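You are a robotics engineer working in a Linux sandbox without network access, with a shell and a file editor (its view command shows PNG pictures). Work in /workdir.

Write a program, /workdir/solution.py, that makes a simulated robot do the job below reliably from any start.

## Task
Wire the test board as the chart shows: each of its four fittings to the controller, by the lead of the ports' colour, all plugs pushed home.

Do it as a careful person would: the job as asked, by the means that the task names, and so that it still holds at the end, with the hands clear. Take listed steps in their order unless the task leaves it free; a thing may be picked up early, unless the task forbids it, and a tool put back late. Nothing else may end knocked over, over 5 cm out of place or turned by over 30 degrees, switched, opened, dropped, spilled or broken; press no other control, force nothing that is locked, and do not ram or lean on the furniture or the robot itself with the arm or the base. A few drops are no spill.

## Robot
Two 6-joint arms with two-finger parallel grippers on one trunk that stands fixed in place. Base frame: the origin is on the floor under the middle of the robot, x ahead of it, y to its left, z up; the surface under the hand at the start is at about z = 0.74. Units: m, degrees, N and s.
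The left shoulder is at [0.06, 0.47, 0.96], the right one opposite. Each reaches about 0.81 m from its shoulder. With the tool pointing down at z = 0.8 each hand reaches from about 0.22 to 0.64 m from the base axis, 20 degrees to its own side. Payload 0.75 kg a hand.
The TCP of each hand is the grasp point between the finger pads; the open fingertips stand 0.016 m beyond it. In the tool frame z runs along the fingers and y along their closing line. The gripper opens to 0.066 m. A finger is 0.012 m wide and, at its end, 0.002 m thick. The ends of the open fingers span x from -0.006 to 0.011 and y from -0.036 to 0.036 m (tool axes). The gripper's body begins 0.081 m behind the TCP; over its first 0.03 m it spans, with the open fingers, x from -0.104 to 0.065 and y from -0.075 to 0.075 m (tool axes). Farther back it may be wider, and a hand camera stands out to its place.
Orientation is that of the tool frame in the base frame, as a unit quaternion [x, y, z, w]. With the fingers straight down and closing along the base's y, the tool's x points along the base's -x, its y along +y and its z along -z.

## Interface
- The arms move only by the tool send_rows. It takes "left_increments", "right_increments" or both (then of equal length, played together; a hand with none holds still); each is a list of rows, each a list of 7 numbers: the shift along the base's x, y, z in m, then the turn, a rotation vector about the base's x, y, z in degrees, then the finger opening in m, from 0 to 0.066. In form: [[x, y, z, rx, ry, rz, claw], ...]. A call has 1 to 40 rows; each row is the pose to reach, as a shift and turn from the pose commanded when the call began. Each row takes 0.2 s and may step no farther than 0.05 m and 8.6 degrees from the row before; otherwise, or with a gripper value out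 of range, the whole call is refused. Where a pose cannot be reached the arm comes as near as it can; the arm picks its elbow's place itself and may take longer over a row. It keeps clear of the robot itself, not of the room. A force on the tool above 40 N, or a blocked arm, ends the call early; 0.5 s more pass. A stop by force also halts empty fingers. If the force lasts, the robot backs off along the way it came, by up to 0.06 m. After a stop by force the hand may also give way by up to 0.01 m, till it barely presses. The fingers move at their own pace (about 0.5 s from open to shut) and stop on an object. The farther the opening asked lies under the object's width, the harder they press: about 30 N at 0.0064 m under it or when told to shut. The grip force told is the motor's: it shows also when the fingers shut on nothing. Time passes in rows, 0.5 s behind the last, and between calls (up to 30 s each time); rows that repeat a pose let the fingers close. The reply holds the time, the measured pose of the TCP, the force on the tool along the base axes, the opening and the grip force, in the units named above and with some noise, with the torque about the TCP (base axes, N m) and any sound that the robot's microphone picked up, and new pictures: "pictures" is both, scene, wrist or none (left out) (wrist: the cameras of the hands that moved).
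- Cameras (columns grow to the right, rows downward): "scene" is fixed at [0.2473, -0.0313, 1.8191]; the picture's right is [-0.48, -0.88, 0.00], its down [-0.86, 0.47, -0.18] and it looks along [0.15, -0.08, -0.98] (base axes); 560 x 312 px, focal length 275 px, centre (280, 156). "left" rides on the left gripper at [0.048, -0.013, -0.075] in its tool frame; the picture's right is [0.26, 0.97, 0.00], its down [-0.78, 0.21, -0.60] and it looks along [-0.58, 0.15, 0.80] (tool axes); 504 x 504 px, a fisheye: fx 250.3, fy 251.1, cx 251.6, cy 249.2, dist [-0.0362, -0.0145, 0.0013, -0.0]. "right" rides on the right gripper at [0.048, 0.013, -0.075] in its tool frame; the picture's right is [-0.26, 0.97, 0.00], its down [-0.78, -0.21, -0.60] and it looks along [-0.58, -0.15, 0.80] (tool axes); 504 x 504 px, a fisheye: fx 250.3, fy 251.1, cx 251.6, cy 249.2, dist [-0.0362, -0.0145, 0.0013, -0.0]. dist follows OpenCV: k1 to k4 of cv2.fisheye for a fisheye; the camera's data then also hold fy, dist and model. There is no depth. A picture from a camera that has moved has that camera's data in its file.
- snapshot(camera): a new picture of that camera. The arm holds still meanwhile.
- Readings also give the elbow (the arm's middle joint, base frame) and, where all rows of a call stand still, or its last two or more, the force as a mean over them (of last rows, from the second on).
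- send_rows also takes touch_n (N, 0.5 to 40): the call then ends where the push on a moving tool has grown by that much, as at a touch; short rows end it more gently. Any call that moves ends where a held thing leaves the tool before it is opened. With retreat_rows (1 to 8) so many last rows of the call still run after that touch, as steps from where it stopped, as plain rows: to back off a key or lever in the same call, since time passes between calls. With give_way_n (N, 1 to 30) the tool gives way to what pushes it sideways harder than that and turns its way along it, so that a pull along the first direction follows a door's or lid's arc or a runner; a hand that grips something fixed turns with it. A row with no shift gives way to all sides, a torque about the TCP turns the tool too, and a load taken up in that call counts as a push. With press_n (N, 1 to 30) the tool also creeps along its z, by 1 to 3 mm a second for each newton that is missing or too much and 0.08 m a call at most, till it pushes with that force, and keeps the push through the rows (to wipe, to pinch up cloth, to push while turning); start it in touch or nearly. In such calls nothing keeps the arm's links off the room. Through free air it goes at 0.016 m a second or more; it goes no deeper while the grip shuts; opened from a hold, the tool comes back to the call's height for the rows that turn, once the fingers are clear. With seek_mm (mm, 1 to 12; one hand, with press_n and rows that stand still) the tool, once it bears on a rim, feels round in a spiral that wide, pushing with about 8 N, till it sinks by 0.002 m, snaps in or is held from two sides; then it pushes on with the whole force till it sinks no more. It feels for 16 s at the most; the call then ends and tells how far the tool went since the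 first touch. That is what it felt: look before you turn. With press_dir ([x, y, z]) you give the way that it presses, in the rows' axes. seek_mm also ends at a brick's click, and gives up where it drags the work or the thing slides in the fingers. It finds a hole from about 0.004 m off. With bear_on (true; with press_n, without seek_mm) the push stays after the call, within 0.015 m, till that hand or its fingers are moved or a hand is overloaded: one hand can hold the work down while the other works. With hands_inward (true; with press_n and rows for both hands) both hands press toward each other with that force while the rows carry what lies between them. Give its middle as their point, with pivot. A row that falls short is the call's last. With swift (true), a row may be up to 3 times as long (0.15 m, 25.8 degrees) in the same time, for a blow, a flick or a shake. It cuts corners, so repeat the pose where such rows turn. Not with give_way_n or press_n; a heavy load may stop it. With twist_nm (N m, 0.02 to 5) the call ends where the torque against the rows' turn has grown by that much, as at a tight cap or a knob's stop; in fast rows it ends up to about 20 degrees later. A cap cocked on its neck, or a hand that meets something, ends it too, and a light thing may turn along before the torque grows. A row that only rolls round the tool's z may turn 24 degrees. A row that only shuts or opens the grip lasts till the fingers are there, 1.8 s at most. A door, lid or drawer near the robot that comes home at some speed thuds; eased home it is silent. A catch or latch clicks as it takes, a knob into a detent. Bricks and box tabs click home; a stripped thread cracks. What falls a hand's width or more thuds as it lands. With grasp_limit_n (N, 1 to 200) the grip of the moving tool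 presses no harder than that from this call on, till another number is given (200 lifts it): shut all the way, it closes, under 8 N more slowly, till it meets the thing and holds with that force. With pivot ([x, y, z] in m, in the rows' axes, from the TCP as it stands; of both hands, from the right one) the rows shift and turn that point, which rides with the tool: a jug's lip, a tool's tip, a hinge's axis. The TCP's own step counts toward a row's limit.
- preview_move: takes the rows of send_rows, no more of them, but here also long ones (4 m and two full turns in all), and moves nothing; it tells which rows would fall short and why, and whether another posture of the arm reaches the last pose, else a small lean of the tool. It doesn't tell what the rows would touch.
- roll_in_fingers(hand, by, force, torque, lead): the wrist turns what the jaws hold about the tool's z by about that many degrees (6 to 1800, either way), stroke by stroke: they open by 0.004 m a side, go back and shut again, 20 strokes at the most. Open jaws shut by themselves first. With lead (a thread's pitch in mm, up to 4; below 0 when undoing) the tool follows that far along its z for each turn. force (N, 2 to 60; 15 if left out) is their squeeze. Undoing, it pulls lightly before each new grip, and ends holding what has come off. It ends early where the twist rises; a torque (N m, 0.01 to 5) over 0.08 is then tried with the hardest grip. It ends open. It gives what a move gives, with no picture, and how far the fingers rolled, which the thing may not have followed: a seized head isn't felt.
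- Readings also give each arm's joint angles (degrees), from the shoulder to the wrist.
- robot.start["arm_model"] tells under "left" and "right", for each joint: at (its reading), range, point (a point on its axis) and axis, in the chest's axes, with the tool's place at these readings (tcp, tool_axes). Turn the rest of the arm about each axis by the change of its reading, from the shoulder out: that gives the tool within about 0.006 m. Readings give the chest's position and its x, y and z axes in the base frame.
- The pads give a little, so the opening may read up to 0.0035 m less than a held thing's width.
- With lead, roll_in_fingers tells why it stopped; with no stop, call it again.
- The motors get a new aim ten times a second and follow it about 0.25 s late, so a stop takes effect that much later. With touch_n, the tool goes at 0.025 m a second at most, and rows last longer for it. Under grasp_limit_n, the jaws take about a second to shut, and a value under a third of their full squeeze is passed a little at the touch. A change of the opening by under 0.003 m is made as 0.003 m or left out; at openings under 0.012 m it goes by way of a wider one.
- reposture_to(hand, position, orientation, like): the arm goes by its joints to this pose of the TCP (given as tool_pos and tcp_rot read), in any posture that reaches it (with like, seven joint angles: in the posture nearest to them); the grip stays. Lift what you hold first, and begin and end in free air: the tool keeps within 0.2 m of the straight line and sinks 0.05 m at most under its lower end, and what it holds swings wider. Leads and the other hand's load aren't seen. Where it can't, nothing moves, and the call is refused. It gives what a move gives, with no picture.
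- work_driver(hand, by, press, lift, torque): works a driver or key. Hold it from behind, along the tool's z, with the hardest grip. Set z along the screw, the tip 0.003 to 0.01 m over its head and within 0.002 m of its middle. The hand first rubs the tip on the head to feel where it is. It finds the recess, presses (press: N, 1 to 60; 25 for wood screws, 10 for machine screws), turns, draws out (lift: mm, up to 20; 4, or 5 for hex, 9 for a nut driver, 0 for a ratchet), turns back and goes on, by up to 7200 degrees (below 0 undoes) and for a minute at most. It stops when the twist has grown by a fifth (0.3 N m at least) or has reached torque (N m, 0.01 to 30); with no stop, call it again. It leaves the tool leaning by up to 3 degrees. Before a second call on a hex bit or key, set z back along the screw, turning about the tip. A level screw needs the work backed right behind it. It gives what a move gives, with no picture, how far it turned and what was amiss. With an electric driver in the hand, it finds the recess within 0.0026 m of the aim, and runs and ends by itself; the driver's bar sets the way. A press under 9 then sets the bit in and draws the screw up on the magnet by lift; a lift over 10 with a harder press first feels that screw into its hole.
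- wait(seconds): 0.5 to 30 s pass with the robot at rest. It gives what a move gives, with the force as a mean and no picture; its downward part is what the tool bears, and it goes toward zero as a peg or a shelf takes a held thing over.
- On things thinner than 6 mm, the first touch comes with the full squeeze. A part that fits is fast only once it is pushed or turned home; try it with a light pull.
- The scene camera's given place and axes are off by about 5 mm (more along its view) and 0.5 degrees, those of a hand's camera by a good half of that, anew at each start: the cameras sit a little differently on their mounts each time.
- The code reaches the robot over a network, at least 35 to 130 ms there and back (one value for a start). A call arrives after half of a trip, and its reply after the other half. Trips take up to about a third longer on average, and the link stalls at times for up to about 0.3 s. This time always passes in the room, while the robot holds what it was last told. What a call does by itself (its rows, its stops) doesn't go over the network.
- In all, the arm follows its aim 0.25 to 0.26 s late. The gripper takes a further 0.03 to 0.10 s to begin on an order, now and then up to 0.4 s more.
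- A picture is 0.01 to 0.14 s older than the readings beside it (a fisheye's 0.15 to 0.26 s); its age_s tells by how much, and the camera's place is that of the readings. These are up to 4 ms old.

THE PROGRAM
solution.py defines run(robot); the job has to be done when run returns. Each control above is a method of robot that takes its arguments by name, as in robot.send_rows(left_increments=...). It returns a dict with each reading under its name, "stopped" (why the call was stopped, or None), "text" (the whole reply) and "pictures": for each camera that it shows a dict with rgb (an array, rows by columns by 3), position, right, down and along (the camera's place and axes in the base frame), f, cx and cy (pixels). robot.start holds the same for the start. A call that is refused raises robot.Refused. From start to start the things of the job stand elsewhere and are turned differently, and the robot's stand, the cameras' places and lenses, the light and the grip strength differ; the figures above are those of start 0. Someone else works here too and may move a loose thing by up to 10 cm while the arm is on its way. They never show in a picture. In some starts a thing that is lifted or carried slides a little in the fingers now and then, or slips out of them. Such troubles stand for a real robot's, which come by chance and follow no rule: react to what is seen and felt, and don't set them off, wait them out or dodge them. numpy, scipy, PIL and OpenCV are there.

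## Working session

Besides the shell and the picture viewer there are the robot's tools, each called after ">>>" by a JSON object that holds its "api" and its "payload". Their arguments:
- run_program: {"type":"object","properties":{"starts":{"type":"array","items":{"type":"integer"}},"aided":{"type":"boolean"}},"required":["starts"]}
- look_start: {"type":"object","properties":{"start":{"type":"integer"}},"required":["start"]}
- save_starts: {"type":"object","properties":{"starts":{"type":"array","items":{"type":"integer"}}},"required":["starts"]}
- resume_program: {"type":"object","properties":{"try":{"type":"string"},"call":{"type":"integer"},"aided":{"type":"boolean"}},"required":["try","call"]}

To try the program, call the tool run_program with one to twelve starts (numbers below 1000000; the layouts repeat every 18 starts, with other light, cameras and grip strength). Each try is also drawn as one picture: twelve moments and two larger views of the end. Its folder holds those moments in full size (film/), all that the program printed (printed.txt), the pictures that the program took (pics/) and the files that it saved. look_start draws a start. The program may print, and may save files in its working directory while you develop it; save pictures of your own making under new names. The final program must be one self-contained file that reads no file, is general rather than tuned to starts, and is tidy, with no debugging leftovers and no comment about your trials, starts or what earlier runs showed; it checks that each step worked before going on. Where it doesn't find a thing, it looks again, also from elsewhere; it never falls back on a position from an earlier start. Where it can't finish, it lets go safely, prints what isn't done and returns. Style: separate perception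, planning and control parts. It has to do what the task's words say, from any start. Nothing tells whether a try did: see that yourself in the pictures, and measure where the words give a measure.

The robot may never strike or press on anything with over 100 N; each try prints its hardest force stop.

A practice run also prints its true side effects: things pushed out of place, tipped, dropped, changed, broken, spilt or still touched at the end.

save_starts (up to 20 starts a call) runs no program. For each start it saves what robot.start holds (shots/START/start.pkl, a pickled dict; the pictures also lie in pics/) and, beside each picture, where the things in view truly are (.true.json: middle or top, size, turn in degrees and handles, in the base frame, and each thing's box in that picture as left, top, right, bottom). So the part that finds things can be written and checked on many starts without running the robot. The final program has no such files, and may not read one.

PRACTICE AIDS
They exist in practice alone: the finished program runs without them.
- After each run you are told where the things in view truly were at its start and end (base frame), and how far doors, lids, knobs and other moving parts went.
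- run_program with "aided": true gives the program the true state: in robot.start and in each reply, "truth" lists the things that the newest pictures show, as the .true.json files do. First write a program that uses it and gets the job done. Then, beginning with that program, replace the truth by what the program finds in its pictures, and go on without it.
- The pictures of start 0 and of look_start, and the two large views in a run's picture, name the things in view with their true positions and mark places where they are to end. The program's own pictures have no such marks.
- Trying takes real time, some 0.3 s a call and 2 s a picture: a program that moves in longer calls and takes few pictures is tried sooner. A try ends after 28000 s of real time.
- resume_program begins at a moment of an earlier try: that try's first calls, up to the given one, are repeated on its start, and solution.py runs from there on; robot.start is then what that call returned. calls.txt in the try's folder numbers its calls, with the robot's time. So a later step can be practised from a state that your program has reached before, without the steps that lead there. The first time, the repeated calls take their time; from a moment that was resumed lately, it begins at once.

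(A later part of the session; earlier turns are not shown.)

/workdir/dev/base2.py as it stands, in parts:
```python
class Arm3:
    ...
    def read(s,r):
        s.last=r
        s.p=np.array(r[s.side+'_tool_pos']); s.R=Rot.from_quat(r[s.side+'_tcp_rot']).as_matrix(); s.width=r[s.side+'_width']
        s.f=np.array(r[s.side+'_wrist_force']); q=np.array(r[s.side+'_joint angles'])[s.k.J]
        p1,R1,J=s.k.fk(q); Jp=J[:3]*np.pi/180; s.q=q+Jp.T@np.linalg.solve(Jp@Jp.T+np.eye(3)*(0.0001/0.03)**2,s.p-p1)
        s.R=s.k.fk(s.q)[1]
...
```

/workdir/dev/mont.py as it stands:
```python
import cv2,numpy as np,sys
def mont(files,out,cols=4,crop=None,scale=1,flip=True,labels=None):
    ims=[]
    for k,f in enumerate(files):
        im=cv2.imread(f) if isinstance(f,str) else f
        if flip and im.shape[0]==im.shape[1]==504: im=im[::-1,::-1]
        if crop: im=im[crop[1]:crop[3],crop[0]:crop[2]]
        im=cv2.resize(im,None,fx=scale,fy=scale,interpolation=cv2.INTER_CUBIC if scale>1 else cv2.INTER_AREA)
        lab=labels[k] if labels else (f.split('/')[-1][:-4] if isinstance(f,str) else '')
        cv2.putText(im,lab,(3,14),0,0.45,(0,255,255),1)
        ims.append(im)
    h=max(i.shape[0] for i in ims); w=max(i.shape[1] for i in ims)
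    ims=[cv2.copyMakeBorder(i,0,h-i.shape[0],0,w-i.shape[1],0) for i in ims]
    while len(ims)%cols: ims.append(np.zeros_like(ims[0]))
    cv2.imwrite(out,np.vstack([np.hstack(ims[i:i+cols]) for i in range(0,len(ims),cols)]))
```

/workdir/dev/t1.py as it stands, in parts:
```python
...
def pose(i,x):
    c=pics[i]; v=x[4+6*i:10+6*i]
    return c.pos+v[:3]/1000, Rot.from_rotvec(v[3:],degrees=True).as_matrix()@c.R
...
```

View /workdir/tmp/m.png

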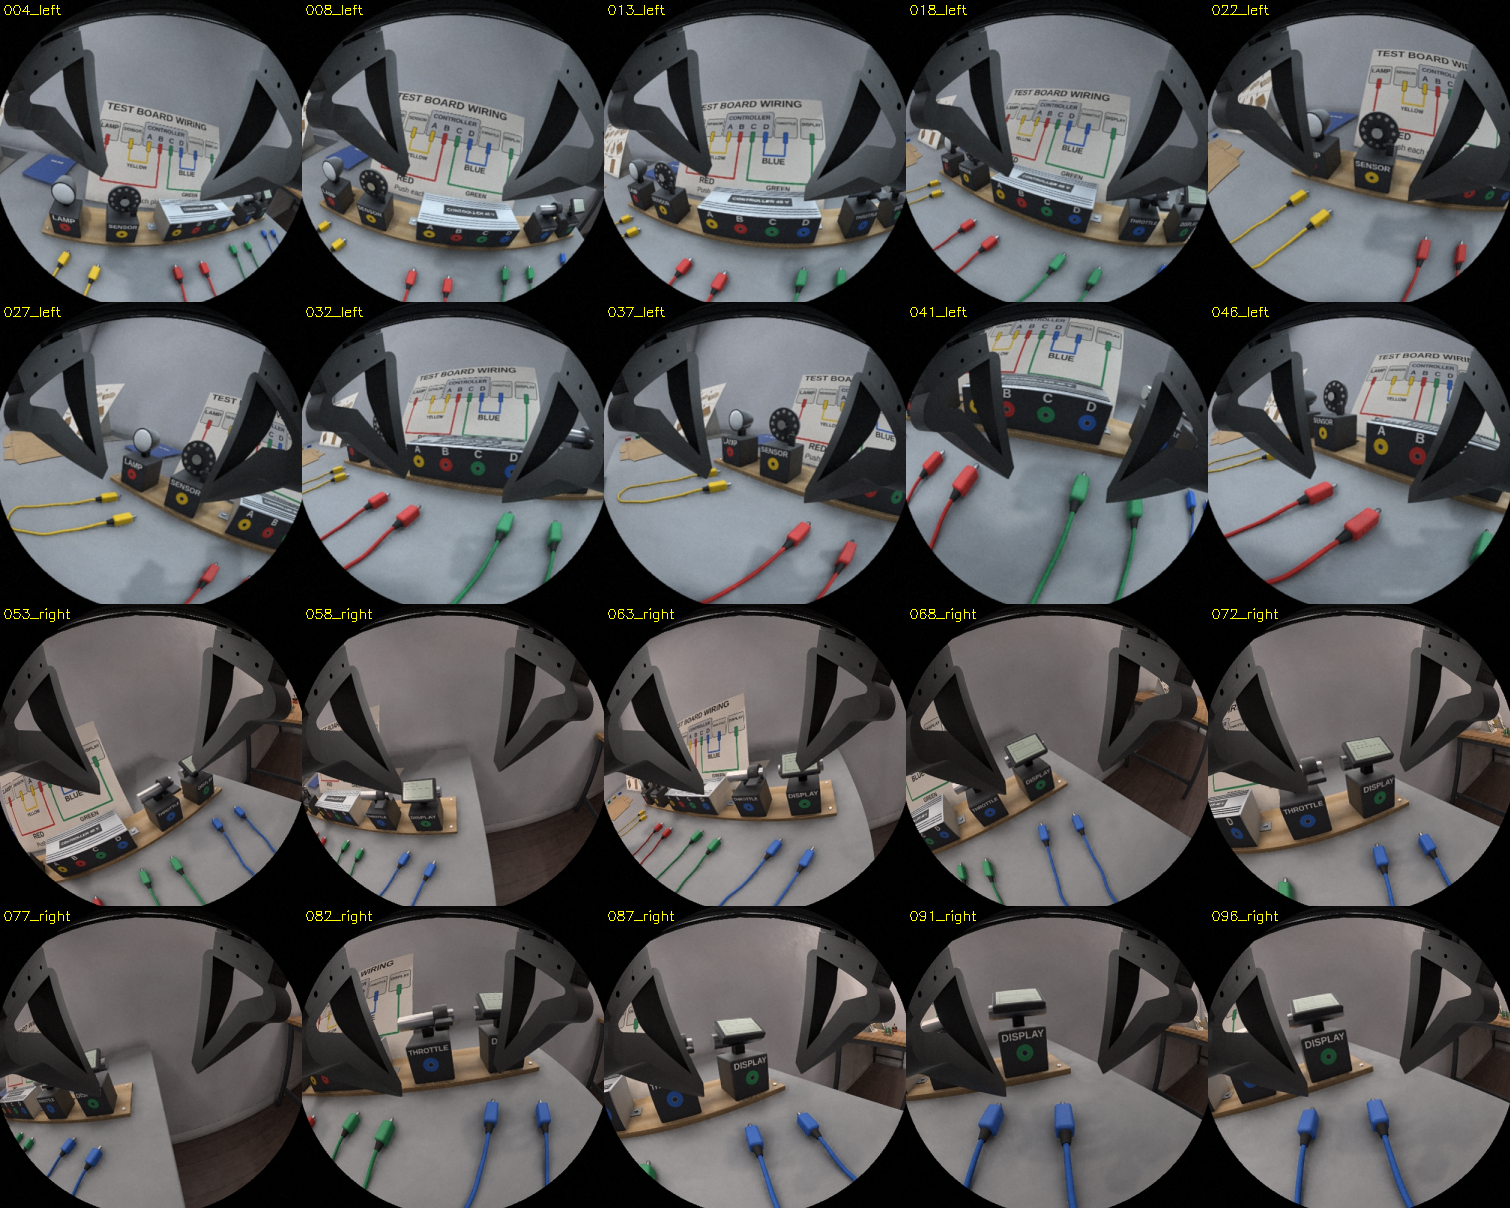

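```bash
mkdir -p /workdir/src; cd /workdir; cat > src/a_head.py <<'E'
"""Wires the test board: each lead joins the two ports of its colour.

Parts: geometry, perception (ports, plugs, the arms' errors), planning, control, and the job.
"""
import itertools

import cv2
import numpy as np
from scipy import ndimage
from scipy.optimize import least_squares
from scipy.spatial.transform import Rotation

COLOURS = ("yellow", "red", "green", "blue")
SIDES = ("left", "right")

# Sizes of the parts, in metres. A plug's frame lies in the middle of its coloured body, x toward the pin.
TABLE_Z = 0.74
PORT_Z = TABLE_Z + 0.039
RING_RADIUS = 0.0105
BODY_HALF = np.array([0.015, 0.007, 0.007])
BODY_ROUND = 0.003
PIN_TIP = 0.024
PIN_LENGTH = 0.009
LYING_Z = TABLE_Z + BODY_HALF[2]

UP = np.array([0.0, 0.0, 1.0])
TOOL_DOWN = np.diag([-1.0, 1.0, -1.0])


# ---------------------------------------------------------------- geometry

def unit(v):
    v = np.asarray(v, float)
    return v / np.maximum(np.linalg.norm(v, axis=-1, keepdims=True), 1e-12)


def turn(vector):
    """Rotation matrix of a rotation vector in degrees."""
    v = np.radians(np.asarray(vector, float))
    angle = np.sqrt(v @ v)
    if angle < 1e-12:
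        return np.eye(3)
    x, y, z = v / angle
    cross = np.array([[0, -z, y], [z, 0, -x], [-y, x, 0]])
    return np.eye(3) + np.sin(angle) * cross + (1 - np.cos(angle)) * cross @ cross


def turn_of(matrix):
    """Rotation vector, in degrees, of a rotation matrix."""
    return Rotation.from_matrix(matrix).as_rotvec(degrees=True)


def frame(heading, pitch=0.0, roll=0.0):
    """Axes turned by heading, rolled about their x, and with that x then raised by pitch."""
    return turn([0, 0, heading]) @ turn([roll, 0, 0]) @ turn([0, -pitch, 0])


def heading_of(direction):
    return np.degrees(np.arctan2(direction[1], direction[0]))


def wrap(angle):
    return (angle + 180) % 360 - 180


def orthonormal(matrix):
    u, _, vt = np.linalg.svd(np.asarray(matrix, float))
    return u @ vt


class Pose:
    """A place p and axes R (as columns)."""

    def __init__(self, p, R):
        self.p, self.R = np.array(p, float), np.array(R, float)

    def __matmul__(self, other):
        return Pose(self.p + self.R @ other.p, self.R @ other.R)

    def inverse(self):
        return Pose(-self.p @ self.R, self.R.T)

    def place(self, points):
        return self.p + np.asarray(points, float) @ self.R.T

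    def shifted(self, shift):
        return Pose(self.p + shift, self.R)

E
cat > src/b_see.py <<'E'

# ---------------------------------------------------------------- perception: pictures

HUE = {"red": (0, 15), "yellow": (50, 12), "green": (147, 25), "blue": (218, 16)}
LEAST_SATURATION = {"red": 0.38, "yellow": 0.48, "green": 0.33, "blue": 0.42}
CHROMA = {"red": (1, -0.5, -0.5), "yellow": (0.5, 0.5, -1), "green": (-1, 1, 0), "blue": (-1, 0, 1)}


class View:
    """A fisheye picture together with the best known pose of its camera."""

    def __init__(self, picture, pose):
        self.pose = pose
        self.rgb = picture["rgb"].astype(np.float32)
        self.focal = np.array([picture["f"], picture["fy"]])
        self.centre = np.array([picture["cx"], picture["cy"]])
        self.dist = np.array(picture["dist"])
        self.hsv = cv2.cvtColor(cv2.GaussianBlur(self.rgb, (0, 0), 0.8) / 255, cv2.COLOR_RGB2HSV)
        self.value = np.ascontiguousarray(self.hsv[..., 2])
        self.masks = {c: self._mask(c) for c in COLOURS}
        self.chroma = {c: cv2.GaussianBlur(self.rgb @ np.float32(CHROMA[c]), (0, 0), 0.6) for c in COLOURS}

    def _mask(self, colour):
        hue, saturation, value = np.moveaxis(self.hsv, -1, 0)
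        middle, width = HUE[colour]
        mask = (np.abs(wrap(hue - middle)) < width) & (saturation > LEAST_SATURATION[colour])
        return (mask & (saturation * value > 0.07)).astype(np.uint8)

    def _stretch(self, angle):
        return 1 + np.polyval(np.r_[self.dist[::-1], 0], angle ** 2)

    def project(self, points):
        local = (np.asarray(points) - self.pose.p) @ self.pose.R
        radius = np.maximum(np.hypot(local[..., 0], local[..., 1]), 1e-12)
        angle = np.minimum(np.arctan2(radius, local[..., 2]), 1.6)
        return local[..., :2] * (angle * self._stretch(angle) / radius)[..., None] * self.focal + self.centre

    def rays(self, pixels):
        flat = (np.asarray(pixels, float) - self.centre) / self.focal
        radius = np.maximum(np.linalg.norm(flat, axis=-1), 1e-12)
        angle = radius
        for _ in range(8):
            angle = radius / self._stretch(angle)
        local = np.concatenate([flat * (np.sin(angle) / radius)[..., None], np.cos(angle)[..., None]], -1)
        return local @ self.pose.R.T

    def at_height(self, pixels, z):
        """Where the pixels' rays come down to the height z."""
        rays = self.rays(pixels)
        return self.pose.p + rays * ((z - self.pose.p[2]) / np.minimum(rays[..., 2], -1e-3))[..., None]

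    def pixel_size(self, points):
        return np.linalg.norm(points - self.pose.p, axis=-1) / self.focal[0]

    def shows(self, points, margin=8):
        pixels = self.project(points)
        return np.linalg.norm(pixels - self.centre, axis=-1) < self.centre.min() - margin

    @staticmethod
    def sample(image, pixels):
        return ndimage.map_coordinates(image, [pixels[..., 1], pixels[..., 0]], order=1, output=float)

    def edges(self, colour, inner, outer, reach):
        """Finds where the colour ends near an outline, given as points on it and just outside it.

        Returns the rays through the edge points, and which of them are clear edges.
        """
        pixels = self.project(inner)
        normals = unit(self.project(outer) - pixels)
        steps = np.arange(-reach - 3, reach + 3.01, 0.5)
        profile = self.sample(self.chroma[colour], pixels[:, None] + steps[:, None] * normals[:, None])
        fall = profile[:, 4:-8] - profile[:, 8:-4]
        best = np.argmax(fall * (1 - 0.3 * (steps[6:-6] / reach) ** 2), axis=1)
        window = np.take_along_axis(profile, best[:, None] + np.arange(13), axis=1)
        high, low = window[:, :3].mean(1), window[:, -3:].mean(1)
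        share = np.clip((window - low[:, None]) / np.maximum(high - low, 1e-3)[:, None], -0.1, 1.1)
        offset = steps[best] + 0.25 * (share[:, 1:] + share[:, :-1]).sum(1)
        found = pixels + offset[:, None] * normals
        coloured = self.sample(self.masks[colour], found - 2 * normals) > 0.4
        return self.rays(found), coloured & (high > 12) & (low < 0.5 * high)


def robust_fit(misfit, start, spread):
    """Least squares that ignores outliers among the misfits (pixels) and keeps near the start."""
    def residuals(x):
        e = misfit(start + x * spread)
        return np.r_[np.sign(e) * np.sqrt(np.log1p((e / 0.5) ** 2)), x]
    return start + least_squares(residuals, np.zeros(len(start)), method="lm", xtol=1e-3, max_nfev=150).x * spread


# ---------------------------------------------------------------- perception: ports

CIRCLE = np.array([[0, np.cos(a), np.sin(a)] for a in np.radians(np.arange(0, 360, 5))])


def fit_ring(view, colour, centre, heading, spread=0.02):
    """Fits a port's ring to the picture. Returns its centre and the share of its rim that agrees."""
    axes = frame(heading)
    spokes = CIRCLE @ axes.T
    share = 0.0
    for reach in (4, 2, 2):
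        rays, clear = view.edges(colour, centre + RING_RADIUS * spokes, centre + 1.05 * RING_RADIUS * spokes, reach)
        if clear.sum() < 15:
            return centre, 0.0
        rays = rays[clear]

        def misfit(x):
            hits = view.pose.p + rays * (((x - view.pose.p) @ axes[:, 0]) / (rays @ axes[:, 0]))[:, None]
            return (np.linalg.norm(hits - x, axis=1) - RING_RADIUS) / view.pixel_size(x)

        centre = robust_fit(misfit, centre, spread)
        share = np.sum(np.abs(misfit(centre)) < 0.8) / len(CIRCLE)
    return centre, share


def find_rings(view, heading):
    """All the free ports that the picture shows whole, as (colour, centre)."""
    found = []
    spokes = CIRCLE @ frame(heading).T
    for colour in COLOURS:
        count, labels, stats, _ = cv2.connectedComponentsWithStats(view.masks[colour])
        for label in range(1, count):
            if stats[label, cv2.CC_STAT_AREA] < 40:
                continue
            rays = view.rays(np.argwhere(labels == label)[:, ::-1])
            middle = unit(rays.mean(0))
            longest = np.sqrt(np.linalg.eigvalsh(np.cov(rays.T))[-1])
            centre = view.pose.p + middle * 0.56 * RING_RADIUS / longest
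            if abs(centre[2] - PORT_Z) > 0.07 or middle @ frame(heading)[:, 0] < 0.45:
                continue
            centre, share = fit_ring(view, colour, centre, heading)
            if share < 0.85:
                continue
            hole, band, face = (view.project(centre + r * spokes) for r in (0.001, 0.0075, 0.0145))
            chroma = view.chroma[colour]
            strength = np.median(view.sample(chroma, band))
            hollow = view.sample(chroma, hole).mean() < 0.7 * strength
            on_black = np.median(view.sample(view.value, face)) < 0.7 * np.median(view.sample(view.value, band))
            if hollow and on_black and np.percentile(view.sample(chroma, face), 80) < 0.35 * strength:
                found.append((colour, centre))
    return found


# ---------------------------------------------------------------- perception: plugs

CORNERS = np.array(list(itertools.product((-1.0, 1.0), repeat=3)))
BOX_EDGES = np.array([(i, j) for i in range(8) for j in range(i) if np.sum(CORNERS[i] != CORNERS[j]) == 1])


def body_clearance(eye, rays, plug):
    """How far each ray passes outside the plug's body, a rounded box (below zero: through it)."""
    half = BODY_HALF - BODY_ROUND
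    rays, centre = rays @ plug.R, (plug.p - eye) @ plug.R
    sides = unit(np.cross(rays[:, None], np.eye(3)))
    depth = (np.abs(sides @ centre) - np.abs(sides) @ half).max(1)
    corners = centre + CORNERS * half
    across = corners - (rays @ corners.T)[..., None] * rays[:, None]
    begin = across[:, BOX_EDGES[:, 0]]
    along = across[:, BOX_EDGES[:, 1]] - begin
    t = np.clip(-(begin * along).sum(-1) / np.maximum((along * along).sum(-1), 1e-14), 0, 1)
    gap = np.linalg.norm(begin + t[..., None] * along, axis=-1).min(1)
    return np.where(depth < 0, depth, gap) - BODY_ROUND


def body_outline(eye, plug, count=80):
    """Points evenly round the body's outline as seen from the eye, and the outward directions there."""
    distance = np.linalg.norm(plug.p - eye)
    sight = (plug.p - eye) / distance
    first = unit(np.cross(sight, [0.3, 0.9, 0.1]))
    plane = np.array([first, np.cross(sight, first)])
    balls = plug.place(CORNERS * (BODY_HALF - BODY_ROUND))[:, None] + BODY_ROUND * CIRCLE[::3, 1:] @ plane
    balls = balls.reshape(-1, 3) - eye
    flat = (balls @ plane.T) * (distance / (balls @ sight))[:, None]
    hull = flat[cv2.convexHull(np.float32(flat * 1000), returnPoints=False)[:, 0]]
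    hull = np.vstack([hull, hull[:1]])
    run = np.r_[0, np.cumsum(np.linalg.norm(np.diff(hull, axis=0), axis=1))]
    stops = np.linspace(0, run[-1], count, endpoint=False)
    points = np.c_[np.interp(stops, run, hull[:, 0]), np.interp(stops, run, hull[:, 1])]
    tangent = unit(np.roll(points, -1, 0) - np.roll(points, 1, 0))
    outward = np.c_[tangent[:, 1], -tangent[:, 0]]
    outward *= np.sign(np.sum(outward * points))
    return plug.p + points @ plane, outward @ plane


def fit_plug(view, colour, pose_of, start, spread, reaches=(6, 4, 2, 2)):
    """Fits the body of a plug whose pose is pose_of(x). Returns x and the share of the outline that agrees."""
    start, spread = np.array(start, float), np.array(spread, float)
    x, share = start, 0.0
    for reach in reaches:
        points, outward = body_outline(view.pose.p, pose_of(x))
        rays, clear = view.edges(colour, points, points + 0.0005 * outward, reach)
        if clear.sum() < 15:
            return x, 0.0
        rays = rays[clear]

        def misfit(guess):
            plug = pose_of(guess)
            return body_clearance(view.pose.p, rays, plug) / view.pixel_size(plug.p)

        x = robust_fit(misfit, x, spread)
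        share = np.sum(np.abs(misfit(x)) < 0.9) / len(points)
    return x, share


def lying_pose(x):
    return Pose(x[:3], frame(x[3]))


def outline_score(view, colour, plug):
    """How well the colour fills the body's outline and ends at it, up to 1."""
    points, outward = body_outline(view.pose.p, plug, 32)
    inside, outside = (view.sample(view.masks[colour], view.project(points + d * outward)).mean()
                       for d in (-0.002, 0.002))
    return inside - outside


def tail_score(view, colour, plug):
    """How much the picture looks like a black sleeve and then a cord behind the body, up to 2."""
    sleeve = view.project(plug.place([[-x, y, 0.001] for x in (0.0195, 0.021, 0.0225) for y in (-0.001, 0.001)]))
    beside = view.project(plug.place([[x, y, -0.007] for x in (-0.035, 0.035) for y in (-0.016, 0.016)]))
    cord = view.project(plug.place([[[-x, y, -0.002] for y in np.arange(-0.006, 0.0061, 0.0015)]
                                    for x in (0.031, 0.035, 0.039)]))
    darkness = 1 - view.sample(view.value, sleeve).mean() / max(view.sample(view.value, beside).max(), 0.05)
    return darkness + view.sample(view.masks[colour], cord).max(1).mean()


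def find_plugs(view, colour):
    """The plugs of a colour that lie on the table, as (pose, share of the outline that agrees)."""
    mask = view.masks[colour]
    thickness = cv2.distanceTransform(mask, cv2.DIST_L2, 5)
    pixels = np.argwhere(thickness > 2)[:, ::-1]
    places = view.at_height(pixels, LYING_Z)
    thick = thickness[pixels[:, 1], pixels[:, 0]] * view.pixel_size(places)
    chosen = pixels[(thick > 0.0042) & (np.linalg.norm(places - view.pose.p, axis=1) < 0.5)]
    cores = np.zeros_like(mask)
    cores[chosen[:, 1], chosen[:, 0]] = 1
    count, _, stats, middles = cv2.connectedComponentsWithStats(cores)
    found = []
    for label in range(1, count):
        place = view.at_height(middles[label], LYING_Z)
        area = stats[label, cv2.CC_STAT_AREA] * view.pixel_size(place) ** 2
        if not 1e-5 < area < 9e-4:
            continue
        headings = np.arange(-90, 90, 12.0)
        scores = [outline_score(view, colour, Pose(place, frame(h))) for h in headings]
        if max(scores) < 0.35:
            continue
        x, share = fit_plug(view, colour, lying_pose, [*place, headings[np.argmax(scores)]], [0.01, 0.01, 0.006, 15])
        if share < 0.5 or abs(x[2] - LYING_Z) > 0.03:
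            continue
        ends = [Pose(x[:3], frame(x[3] + flip)) for flip in (0, 180)]
        tails = [tail_score(view, colour, end) for end in ends]
        if max(tails) > 0.6 and all(np.linalg.norm(x[:3] - other.p) > 0.01 for other, _ in found):
            found.append((ends[int(np.argmax(tails))], share))
    return found

E
cat > dev/lib.py <<'E'
import sys,glob,pickle,time
sys.path.insert(0,'/workdir/dev')
for _f in sorted(glob.glob('/workdir/src/[a-y]_*.py')): exec(compile(open(_f).read(),_f,'exec'))
from mont import mont
np.set_printoptions(precision=4, suppress=True, linewidth=200)
def picpose(p): return Pose(p['position'],orthonormal(np.array([p['right'],p['down'],p['along']]).T))
def draw(view,rings=(),plugs=(),heading=0,S=2):
    im=cv2.resize(view.rgb[...,::-1].astype(np.uint8),None,fx=S,fy=S,interpolation=cv2.INTER_CUBIC)
    def line(P,c,closed=True): cv2.polylines(im,[np.int32(((view.project(P)+0.5)*S-0.5)*16)],closed,c,1,cv2.LINE_AA,4)
    for c in rings: line(c+RING_RADIUS*CIRCLE@frame(heading).T,(255,255,255))
    for p in plugs:
        line(body_outline(view.pose.p,p)[0],(255,255,255)); line(p.place([[0.015,0,0],[PIN_TIP,0,0]]),(255,0,255),False)
    return im[::-1,::-1].copy()
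E
cat > dev/u1.py <<'E'
from lib import *
out={}
for st in (1,4,7,12):
    L=pickle.load(open(f'runs/010_start{st}/log.pkl','rb')); T=L[0]['r']['truth']
    hd=[t for t in T if 'chart' in t['name']][0]['yaw']+90
    res=[];ims=[];t0=time.time()
    for i,e in enumerate(L):
        if e['tag']!='view': continue
        pic=e['r']['pictures'][e['side']]; v=View(pic,picpose(pic))
        R=find_rings(v,hd); P=[(c,p,s) for c in COLOURS for p,s in find_plugs(v,c)]
        res.append(dict(i=i,side=e['side'],pose=(v.pose.p,v.pose.R),rings=R,plugs=[(c,p.p,p.R,s) for c,p,s in P],r={k:x for k,x in L[i-1]['r'].items() if k not in('pictures','text')}))
        ims.append(draw(v,[c for _,c in R],[p for _,p,_ in P],hd,1))
    print(st,hd,time.time()-t0,[(len(r['rings']),len(r['plugs'])) for r in res])
    out[st]=dict(res=res,start={k:x for k,x in L[0]['r'].items() if k!='pictures'},hd=hd)
    mont(ims[::2],f'tmp/d{st}.png',cols=5,crop=(0,200,504,504),scale=0.8,flip=False)
pickle.dump(out,open('tmp/det.pkl','wb'))
E
python3 dev/u1.py
```

```text
1 2.0 81.09428787231445 [(2, 7), (3, 7), (4, 8), (5, 7), (6, 10), (3, 9), (5, 10), (5, 9), (2, 5), (3, 5), (3, 6), (3, 10), (3, 8), (3, 6), (2, 4), (2, 8), (3, 7), (4, 6), (2, 4), (4, 7), (5, 7), (2, 4), (3, 7), (2, 6), (4, 4), (3, 7), (4, 2), (5, 6), (2, 4), (4, 5), (2, 7), (6, 10), (2, 2), (1, 2), (1, 3), (1, 5), (1, 2), (1, 1), (2, 6), (0, 1)]Traceback (most recent call last):
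  File "/workdir/dev/u1.py", line 5, in <module>
    hd=[t for t in T if 'chart' in t['name']][0]['yaw']+90
       ~~~~~~~~~~~~~~~~~~~~~~~~~~~~~~~~~~~~~~^^^
IndexError: list index out of range
```

View /workdir/tmp/d1.png

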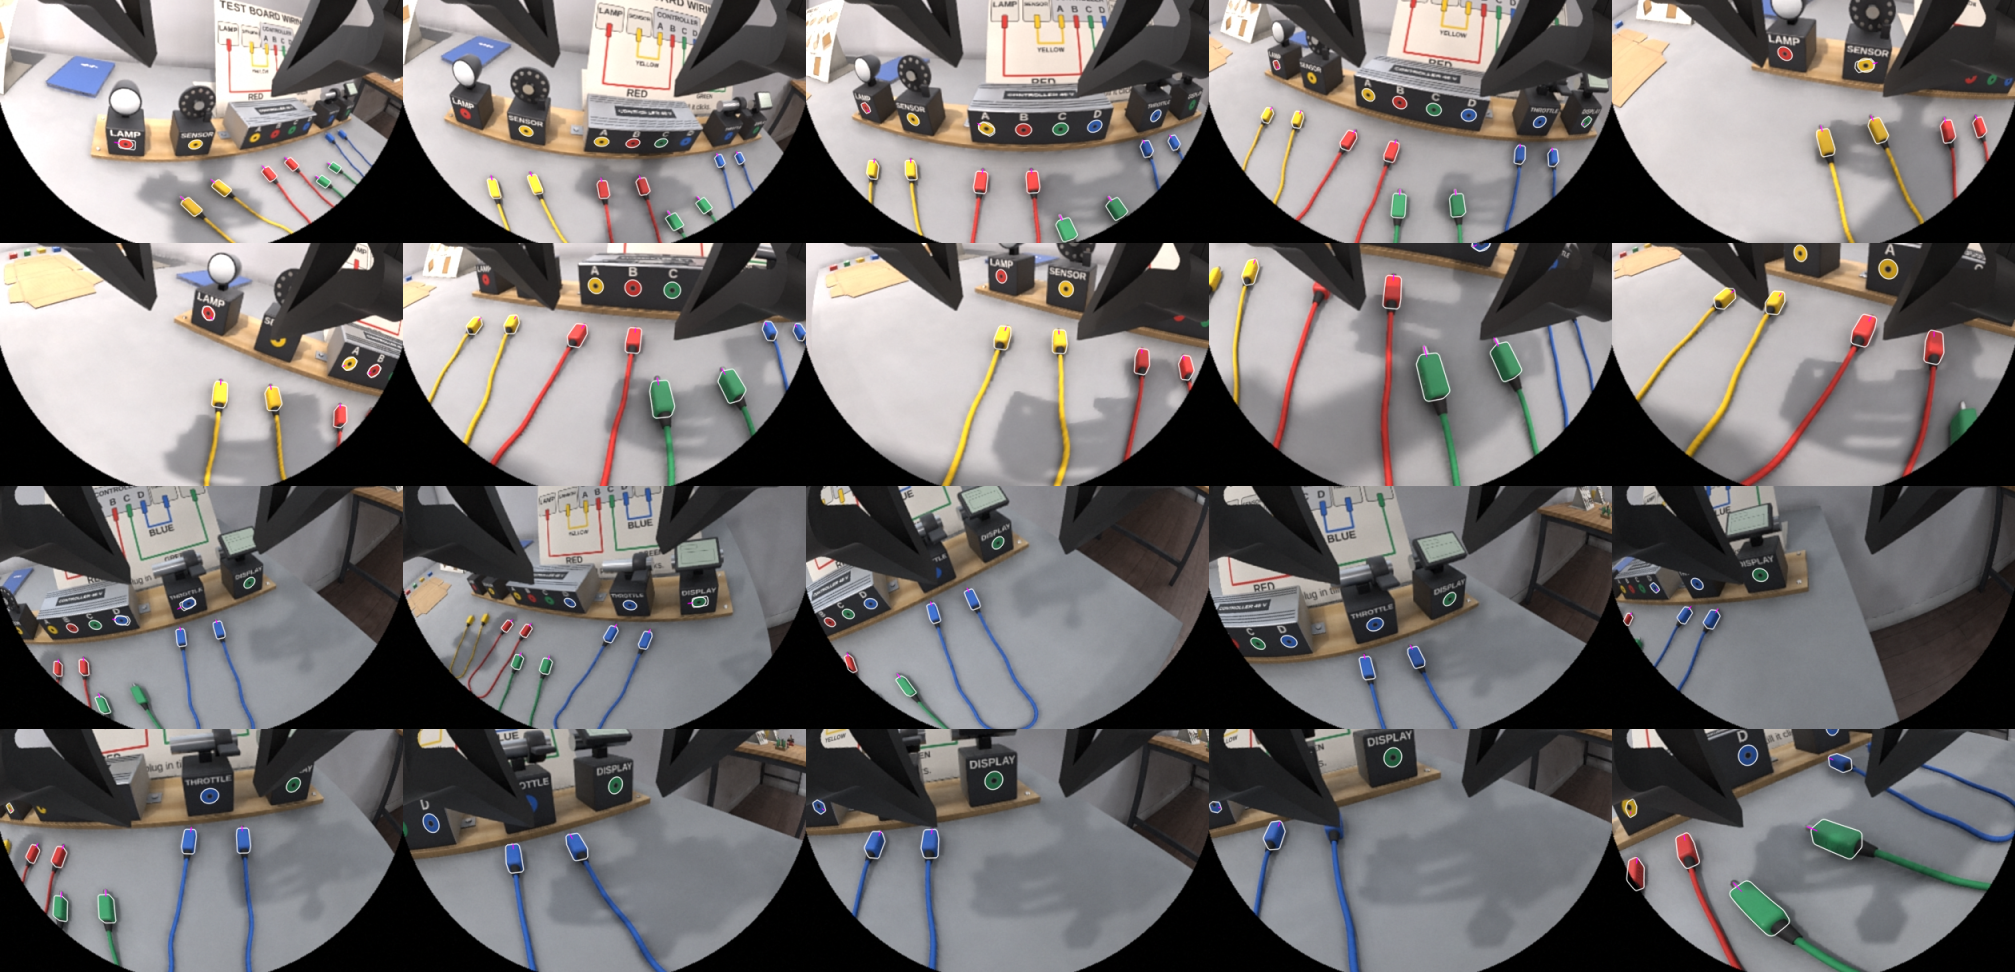

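```bash
cd /workdir; python3 - <<'E'
s=open('src/b_see.py').read()
a=s.index('def robust_fit'); b=s.index('# ---------------------------------------------------------------- perception: ports')
s=s[:a]+'''def jacobian(function, x, steps):
    """The function's value, and its change for a whole step in each variable."""
    value = function(x)
    return value, np.array([function(x + 1e-4 * step) - value for step in np.diag(steps)]).T * 1e4


def robust_fit(misfit, start, spread, scales=(3, 1.5, 0.7, 0.5)):
    """Least squares that keeps near the start and, by ever finer scales, ignores outliers among the misfits."""
    spread = np.broadcast_to(spread, len(start))
    x = np.zeros(len(start))
    for scale in scales:
        error, slope = jacobian(misfit, start + x * spread, spread)
        step = np.zeros_like(x)
        for _ in range(3):
            weighted = slope.T / (scale ** 2 + (error + slope @ step) ** 2)
            step = -np.linalg.solve(weighted @ slope + np.eye(len(x)), weighted @ error + x)
        x += step
    return start + x * spread


'''+s[b:]
s=s.replace("robust_fit(misfit, centre, spread)","robust_fit(misfit, centre, spread, (reach / 2, 0.7, 0.5))").replace("robust_fit(misfit, x, spread)","robust_fit(misfit, x, spread, (reach / 2, 0.7, 0.5))")
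s=s.replace('''    sides = unit(np.cross(rays[:, None], np.eye(3)))
''','''    sides = unit((rays @ AXIS_CROSS).reshape(-1, 3, 3))
''').replace('''

def body_clearance''','''AXIS_CROSS = np.cross(np.eye(3)[:, None], np.eye(3)).reshape(3, 9)


def body_clearance''',1)
s=s.replace("return darkness + view.sample(view.masks[colour], cord).max(1).mean()","return darkness + view.sample(view.masks[colour], cord).max(1).mean() - 2 * (view.sample(view.value, beside).max() < 0.0)")
s=s.replace(" - 2 * (view.sample(view.value, beside).max() < 0.0)","")
s=s.replace("max(tails) > 0.6","max(tails) > 1.0")
open('src/b_see.py','w').write(s)
E
sed -i "s/hd=\[t for t in T if 'chart' in t\['name'\]\]\[0\]\['yaw'\]+90/hd=[t for e in L for t in e['r'].get('truth',[]) if 'chart' in t['name']][0]['yaw']+90/" dev/u1.py
sed -i '1i import os; os.environ["OMP_NUM_THREADS"]="1"; os.environ["OPENBLAS_NUM_THREADS"]="1"' dev/lib.py
python3 dev/u1.py
```

```text
1 2.0 26.624298095703125 [(2, 5), (3, 6), (4, 7), (5, 5), (6, 6), (3, 6), (5, 8), (5, 8), (2, 4), (3, 5), (3, 3), (3, 8), (3, 7), (3, 3), (2, 4), (2, 6), (3, 5), (4, 5), (2, 4), (4, 5), (5, 4), (2, 4), (3, 6), (2, 6), (4, 3), (3, 6), (4, 2), (5, 6), (2, 2), (4, 4), (2, 5), (6, 6), (2, 2), (1, 1), (1, 3), (1, 4), (1, 1), (1, 1), (2, 4), (0, 0)]
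4 -11.0 31.77283024787903 [(0, 3), (1, 5), (1, 6), (0, 5), (3, 6), (0, 6), (2, 7), (1, 5), (2, 4), (2, 5), (2, 3), (2, 6), (1, 6), (2, 4), (1, 4), (0, 6), (3, 6), (1, 5), (0, 3), (2, 6), (1, 4), (1, 3), (0, 0), (0, 3), (1, 1), (1, 2), (1, 3), (2, 4), (3, 4), (1, 5), (1, 3), (1, 4), (2, 5), (3, 7), (2, 4), (2, 2), (2, 2), (2, 2), (2, 3), (1, 2)]
7 -4.0 28.984747648239136 [(3, 5), (3, 6), (4, 4), (2, 6), (5, 5), (2, 7), (5, 4), (3, 5), (3, 4), (2, 5), (4, 3), (3, 5), (3, 4), (2, 3), (2, 3), (3, 4), (2, 5), (3, 4), (2, 2), (3, 6), (1, 4), (1, 3), (0, 4), (0, 4), (1, 6), (1, 5), (2, 3), (2, 6), (2, 2), (2, 4), (1, 3), (1, 6), (1, 4), (3, 5), (2, 2), (1, 1), (1, 2), (2, 4), (1, 2), (0, 2)]
12 -10.0 32.93132758140564 [(1, 3), (2, 3), (2, 2), (4, 7), (5, 1), (1, 5), (4, 6), (4, 7), (2, 2), (2, 2), (2, 1), (2, 6), (1, 4), (2, 2), (1, 2), (1, 4), (1, 5), (2, 5), (1, 2), (1, 5), (2, 3), (1, 4), (0, 3), (0, 3), (2, 5), (2, 7), (3, 5), (3, 7), (5, 5), (3, 7), (2, 5), (2, 7), (3, 5), (3, 7), (3, 4), (2, 4), (1, 3), (2, 4), (1, 3), (2, 2)]
```

```bash
cd /workdir; cat > dev/u2.py <<'E'
from lib import *
from kin0 import Kin
D=pickle.load(open('tmp/det.pkl','rb'))
for st,d in D.items():
    for side in SIDES:
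        P=np.array([[*c,COLOURS.index(col)] for r in d['res'] if r['side']==side for col,c in r['rings']])
        a=np.polyfit(P[:,1],P[:,0],1); print(st,side,'hd',-np.degrees(np.arctan(a[0])).round(1),'x0',a[1].round(3),'z',P[:,2].mean().round(4),P[:,2].std().round(4),len(P))
E
python3 dev/u2.py
```

```text
1 left hd 4.0 x0 0.556 z 0.782 0.004 67
1 right hd 0.4 x0 0.538 z 0.7822 0.0046 51
4 left hd 1.7 x0 0.511 z 0.7712 0.0068 26
4 right hd 0.8 x0 0.499 z 0.7778 0.0044 29
7 left hd 0.8 x0 0.487 z 0.7822 0.0029 59
7 right hd 1.0 x0 0.491 z 0.7782 0.0043 25
12 left hd 0.1 x0 0.492 z 0.7833 0.0039 41
12 right hd -1.7 x0 0.495 z 0.7758 0.0038 42
```

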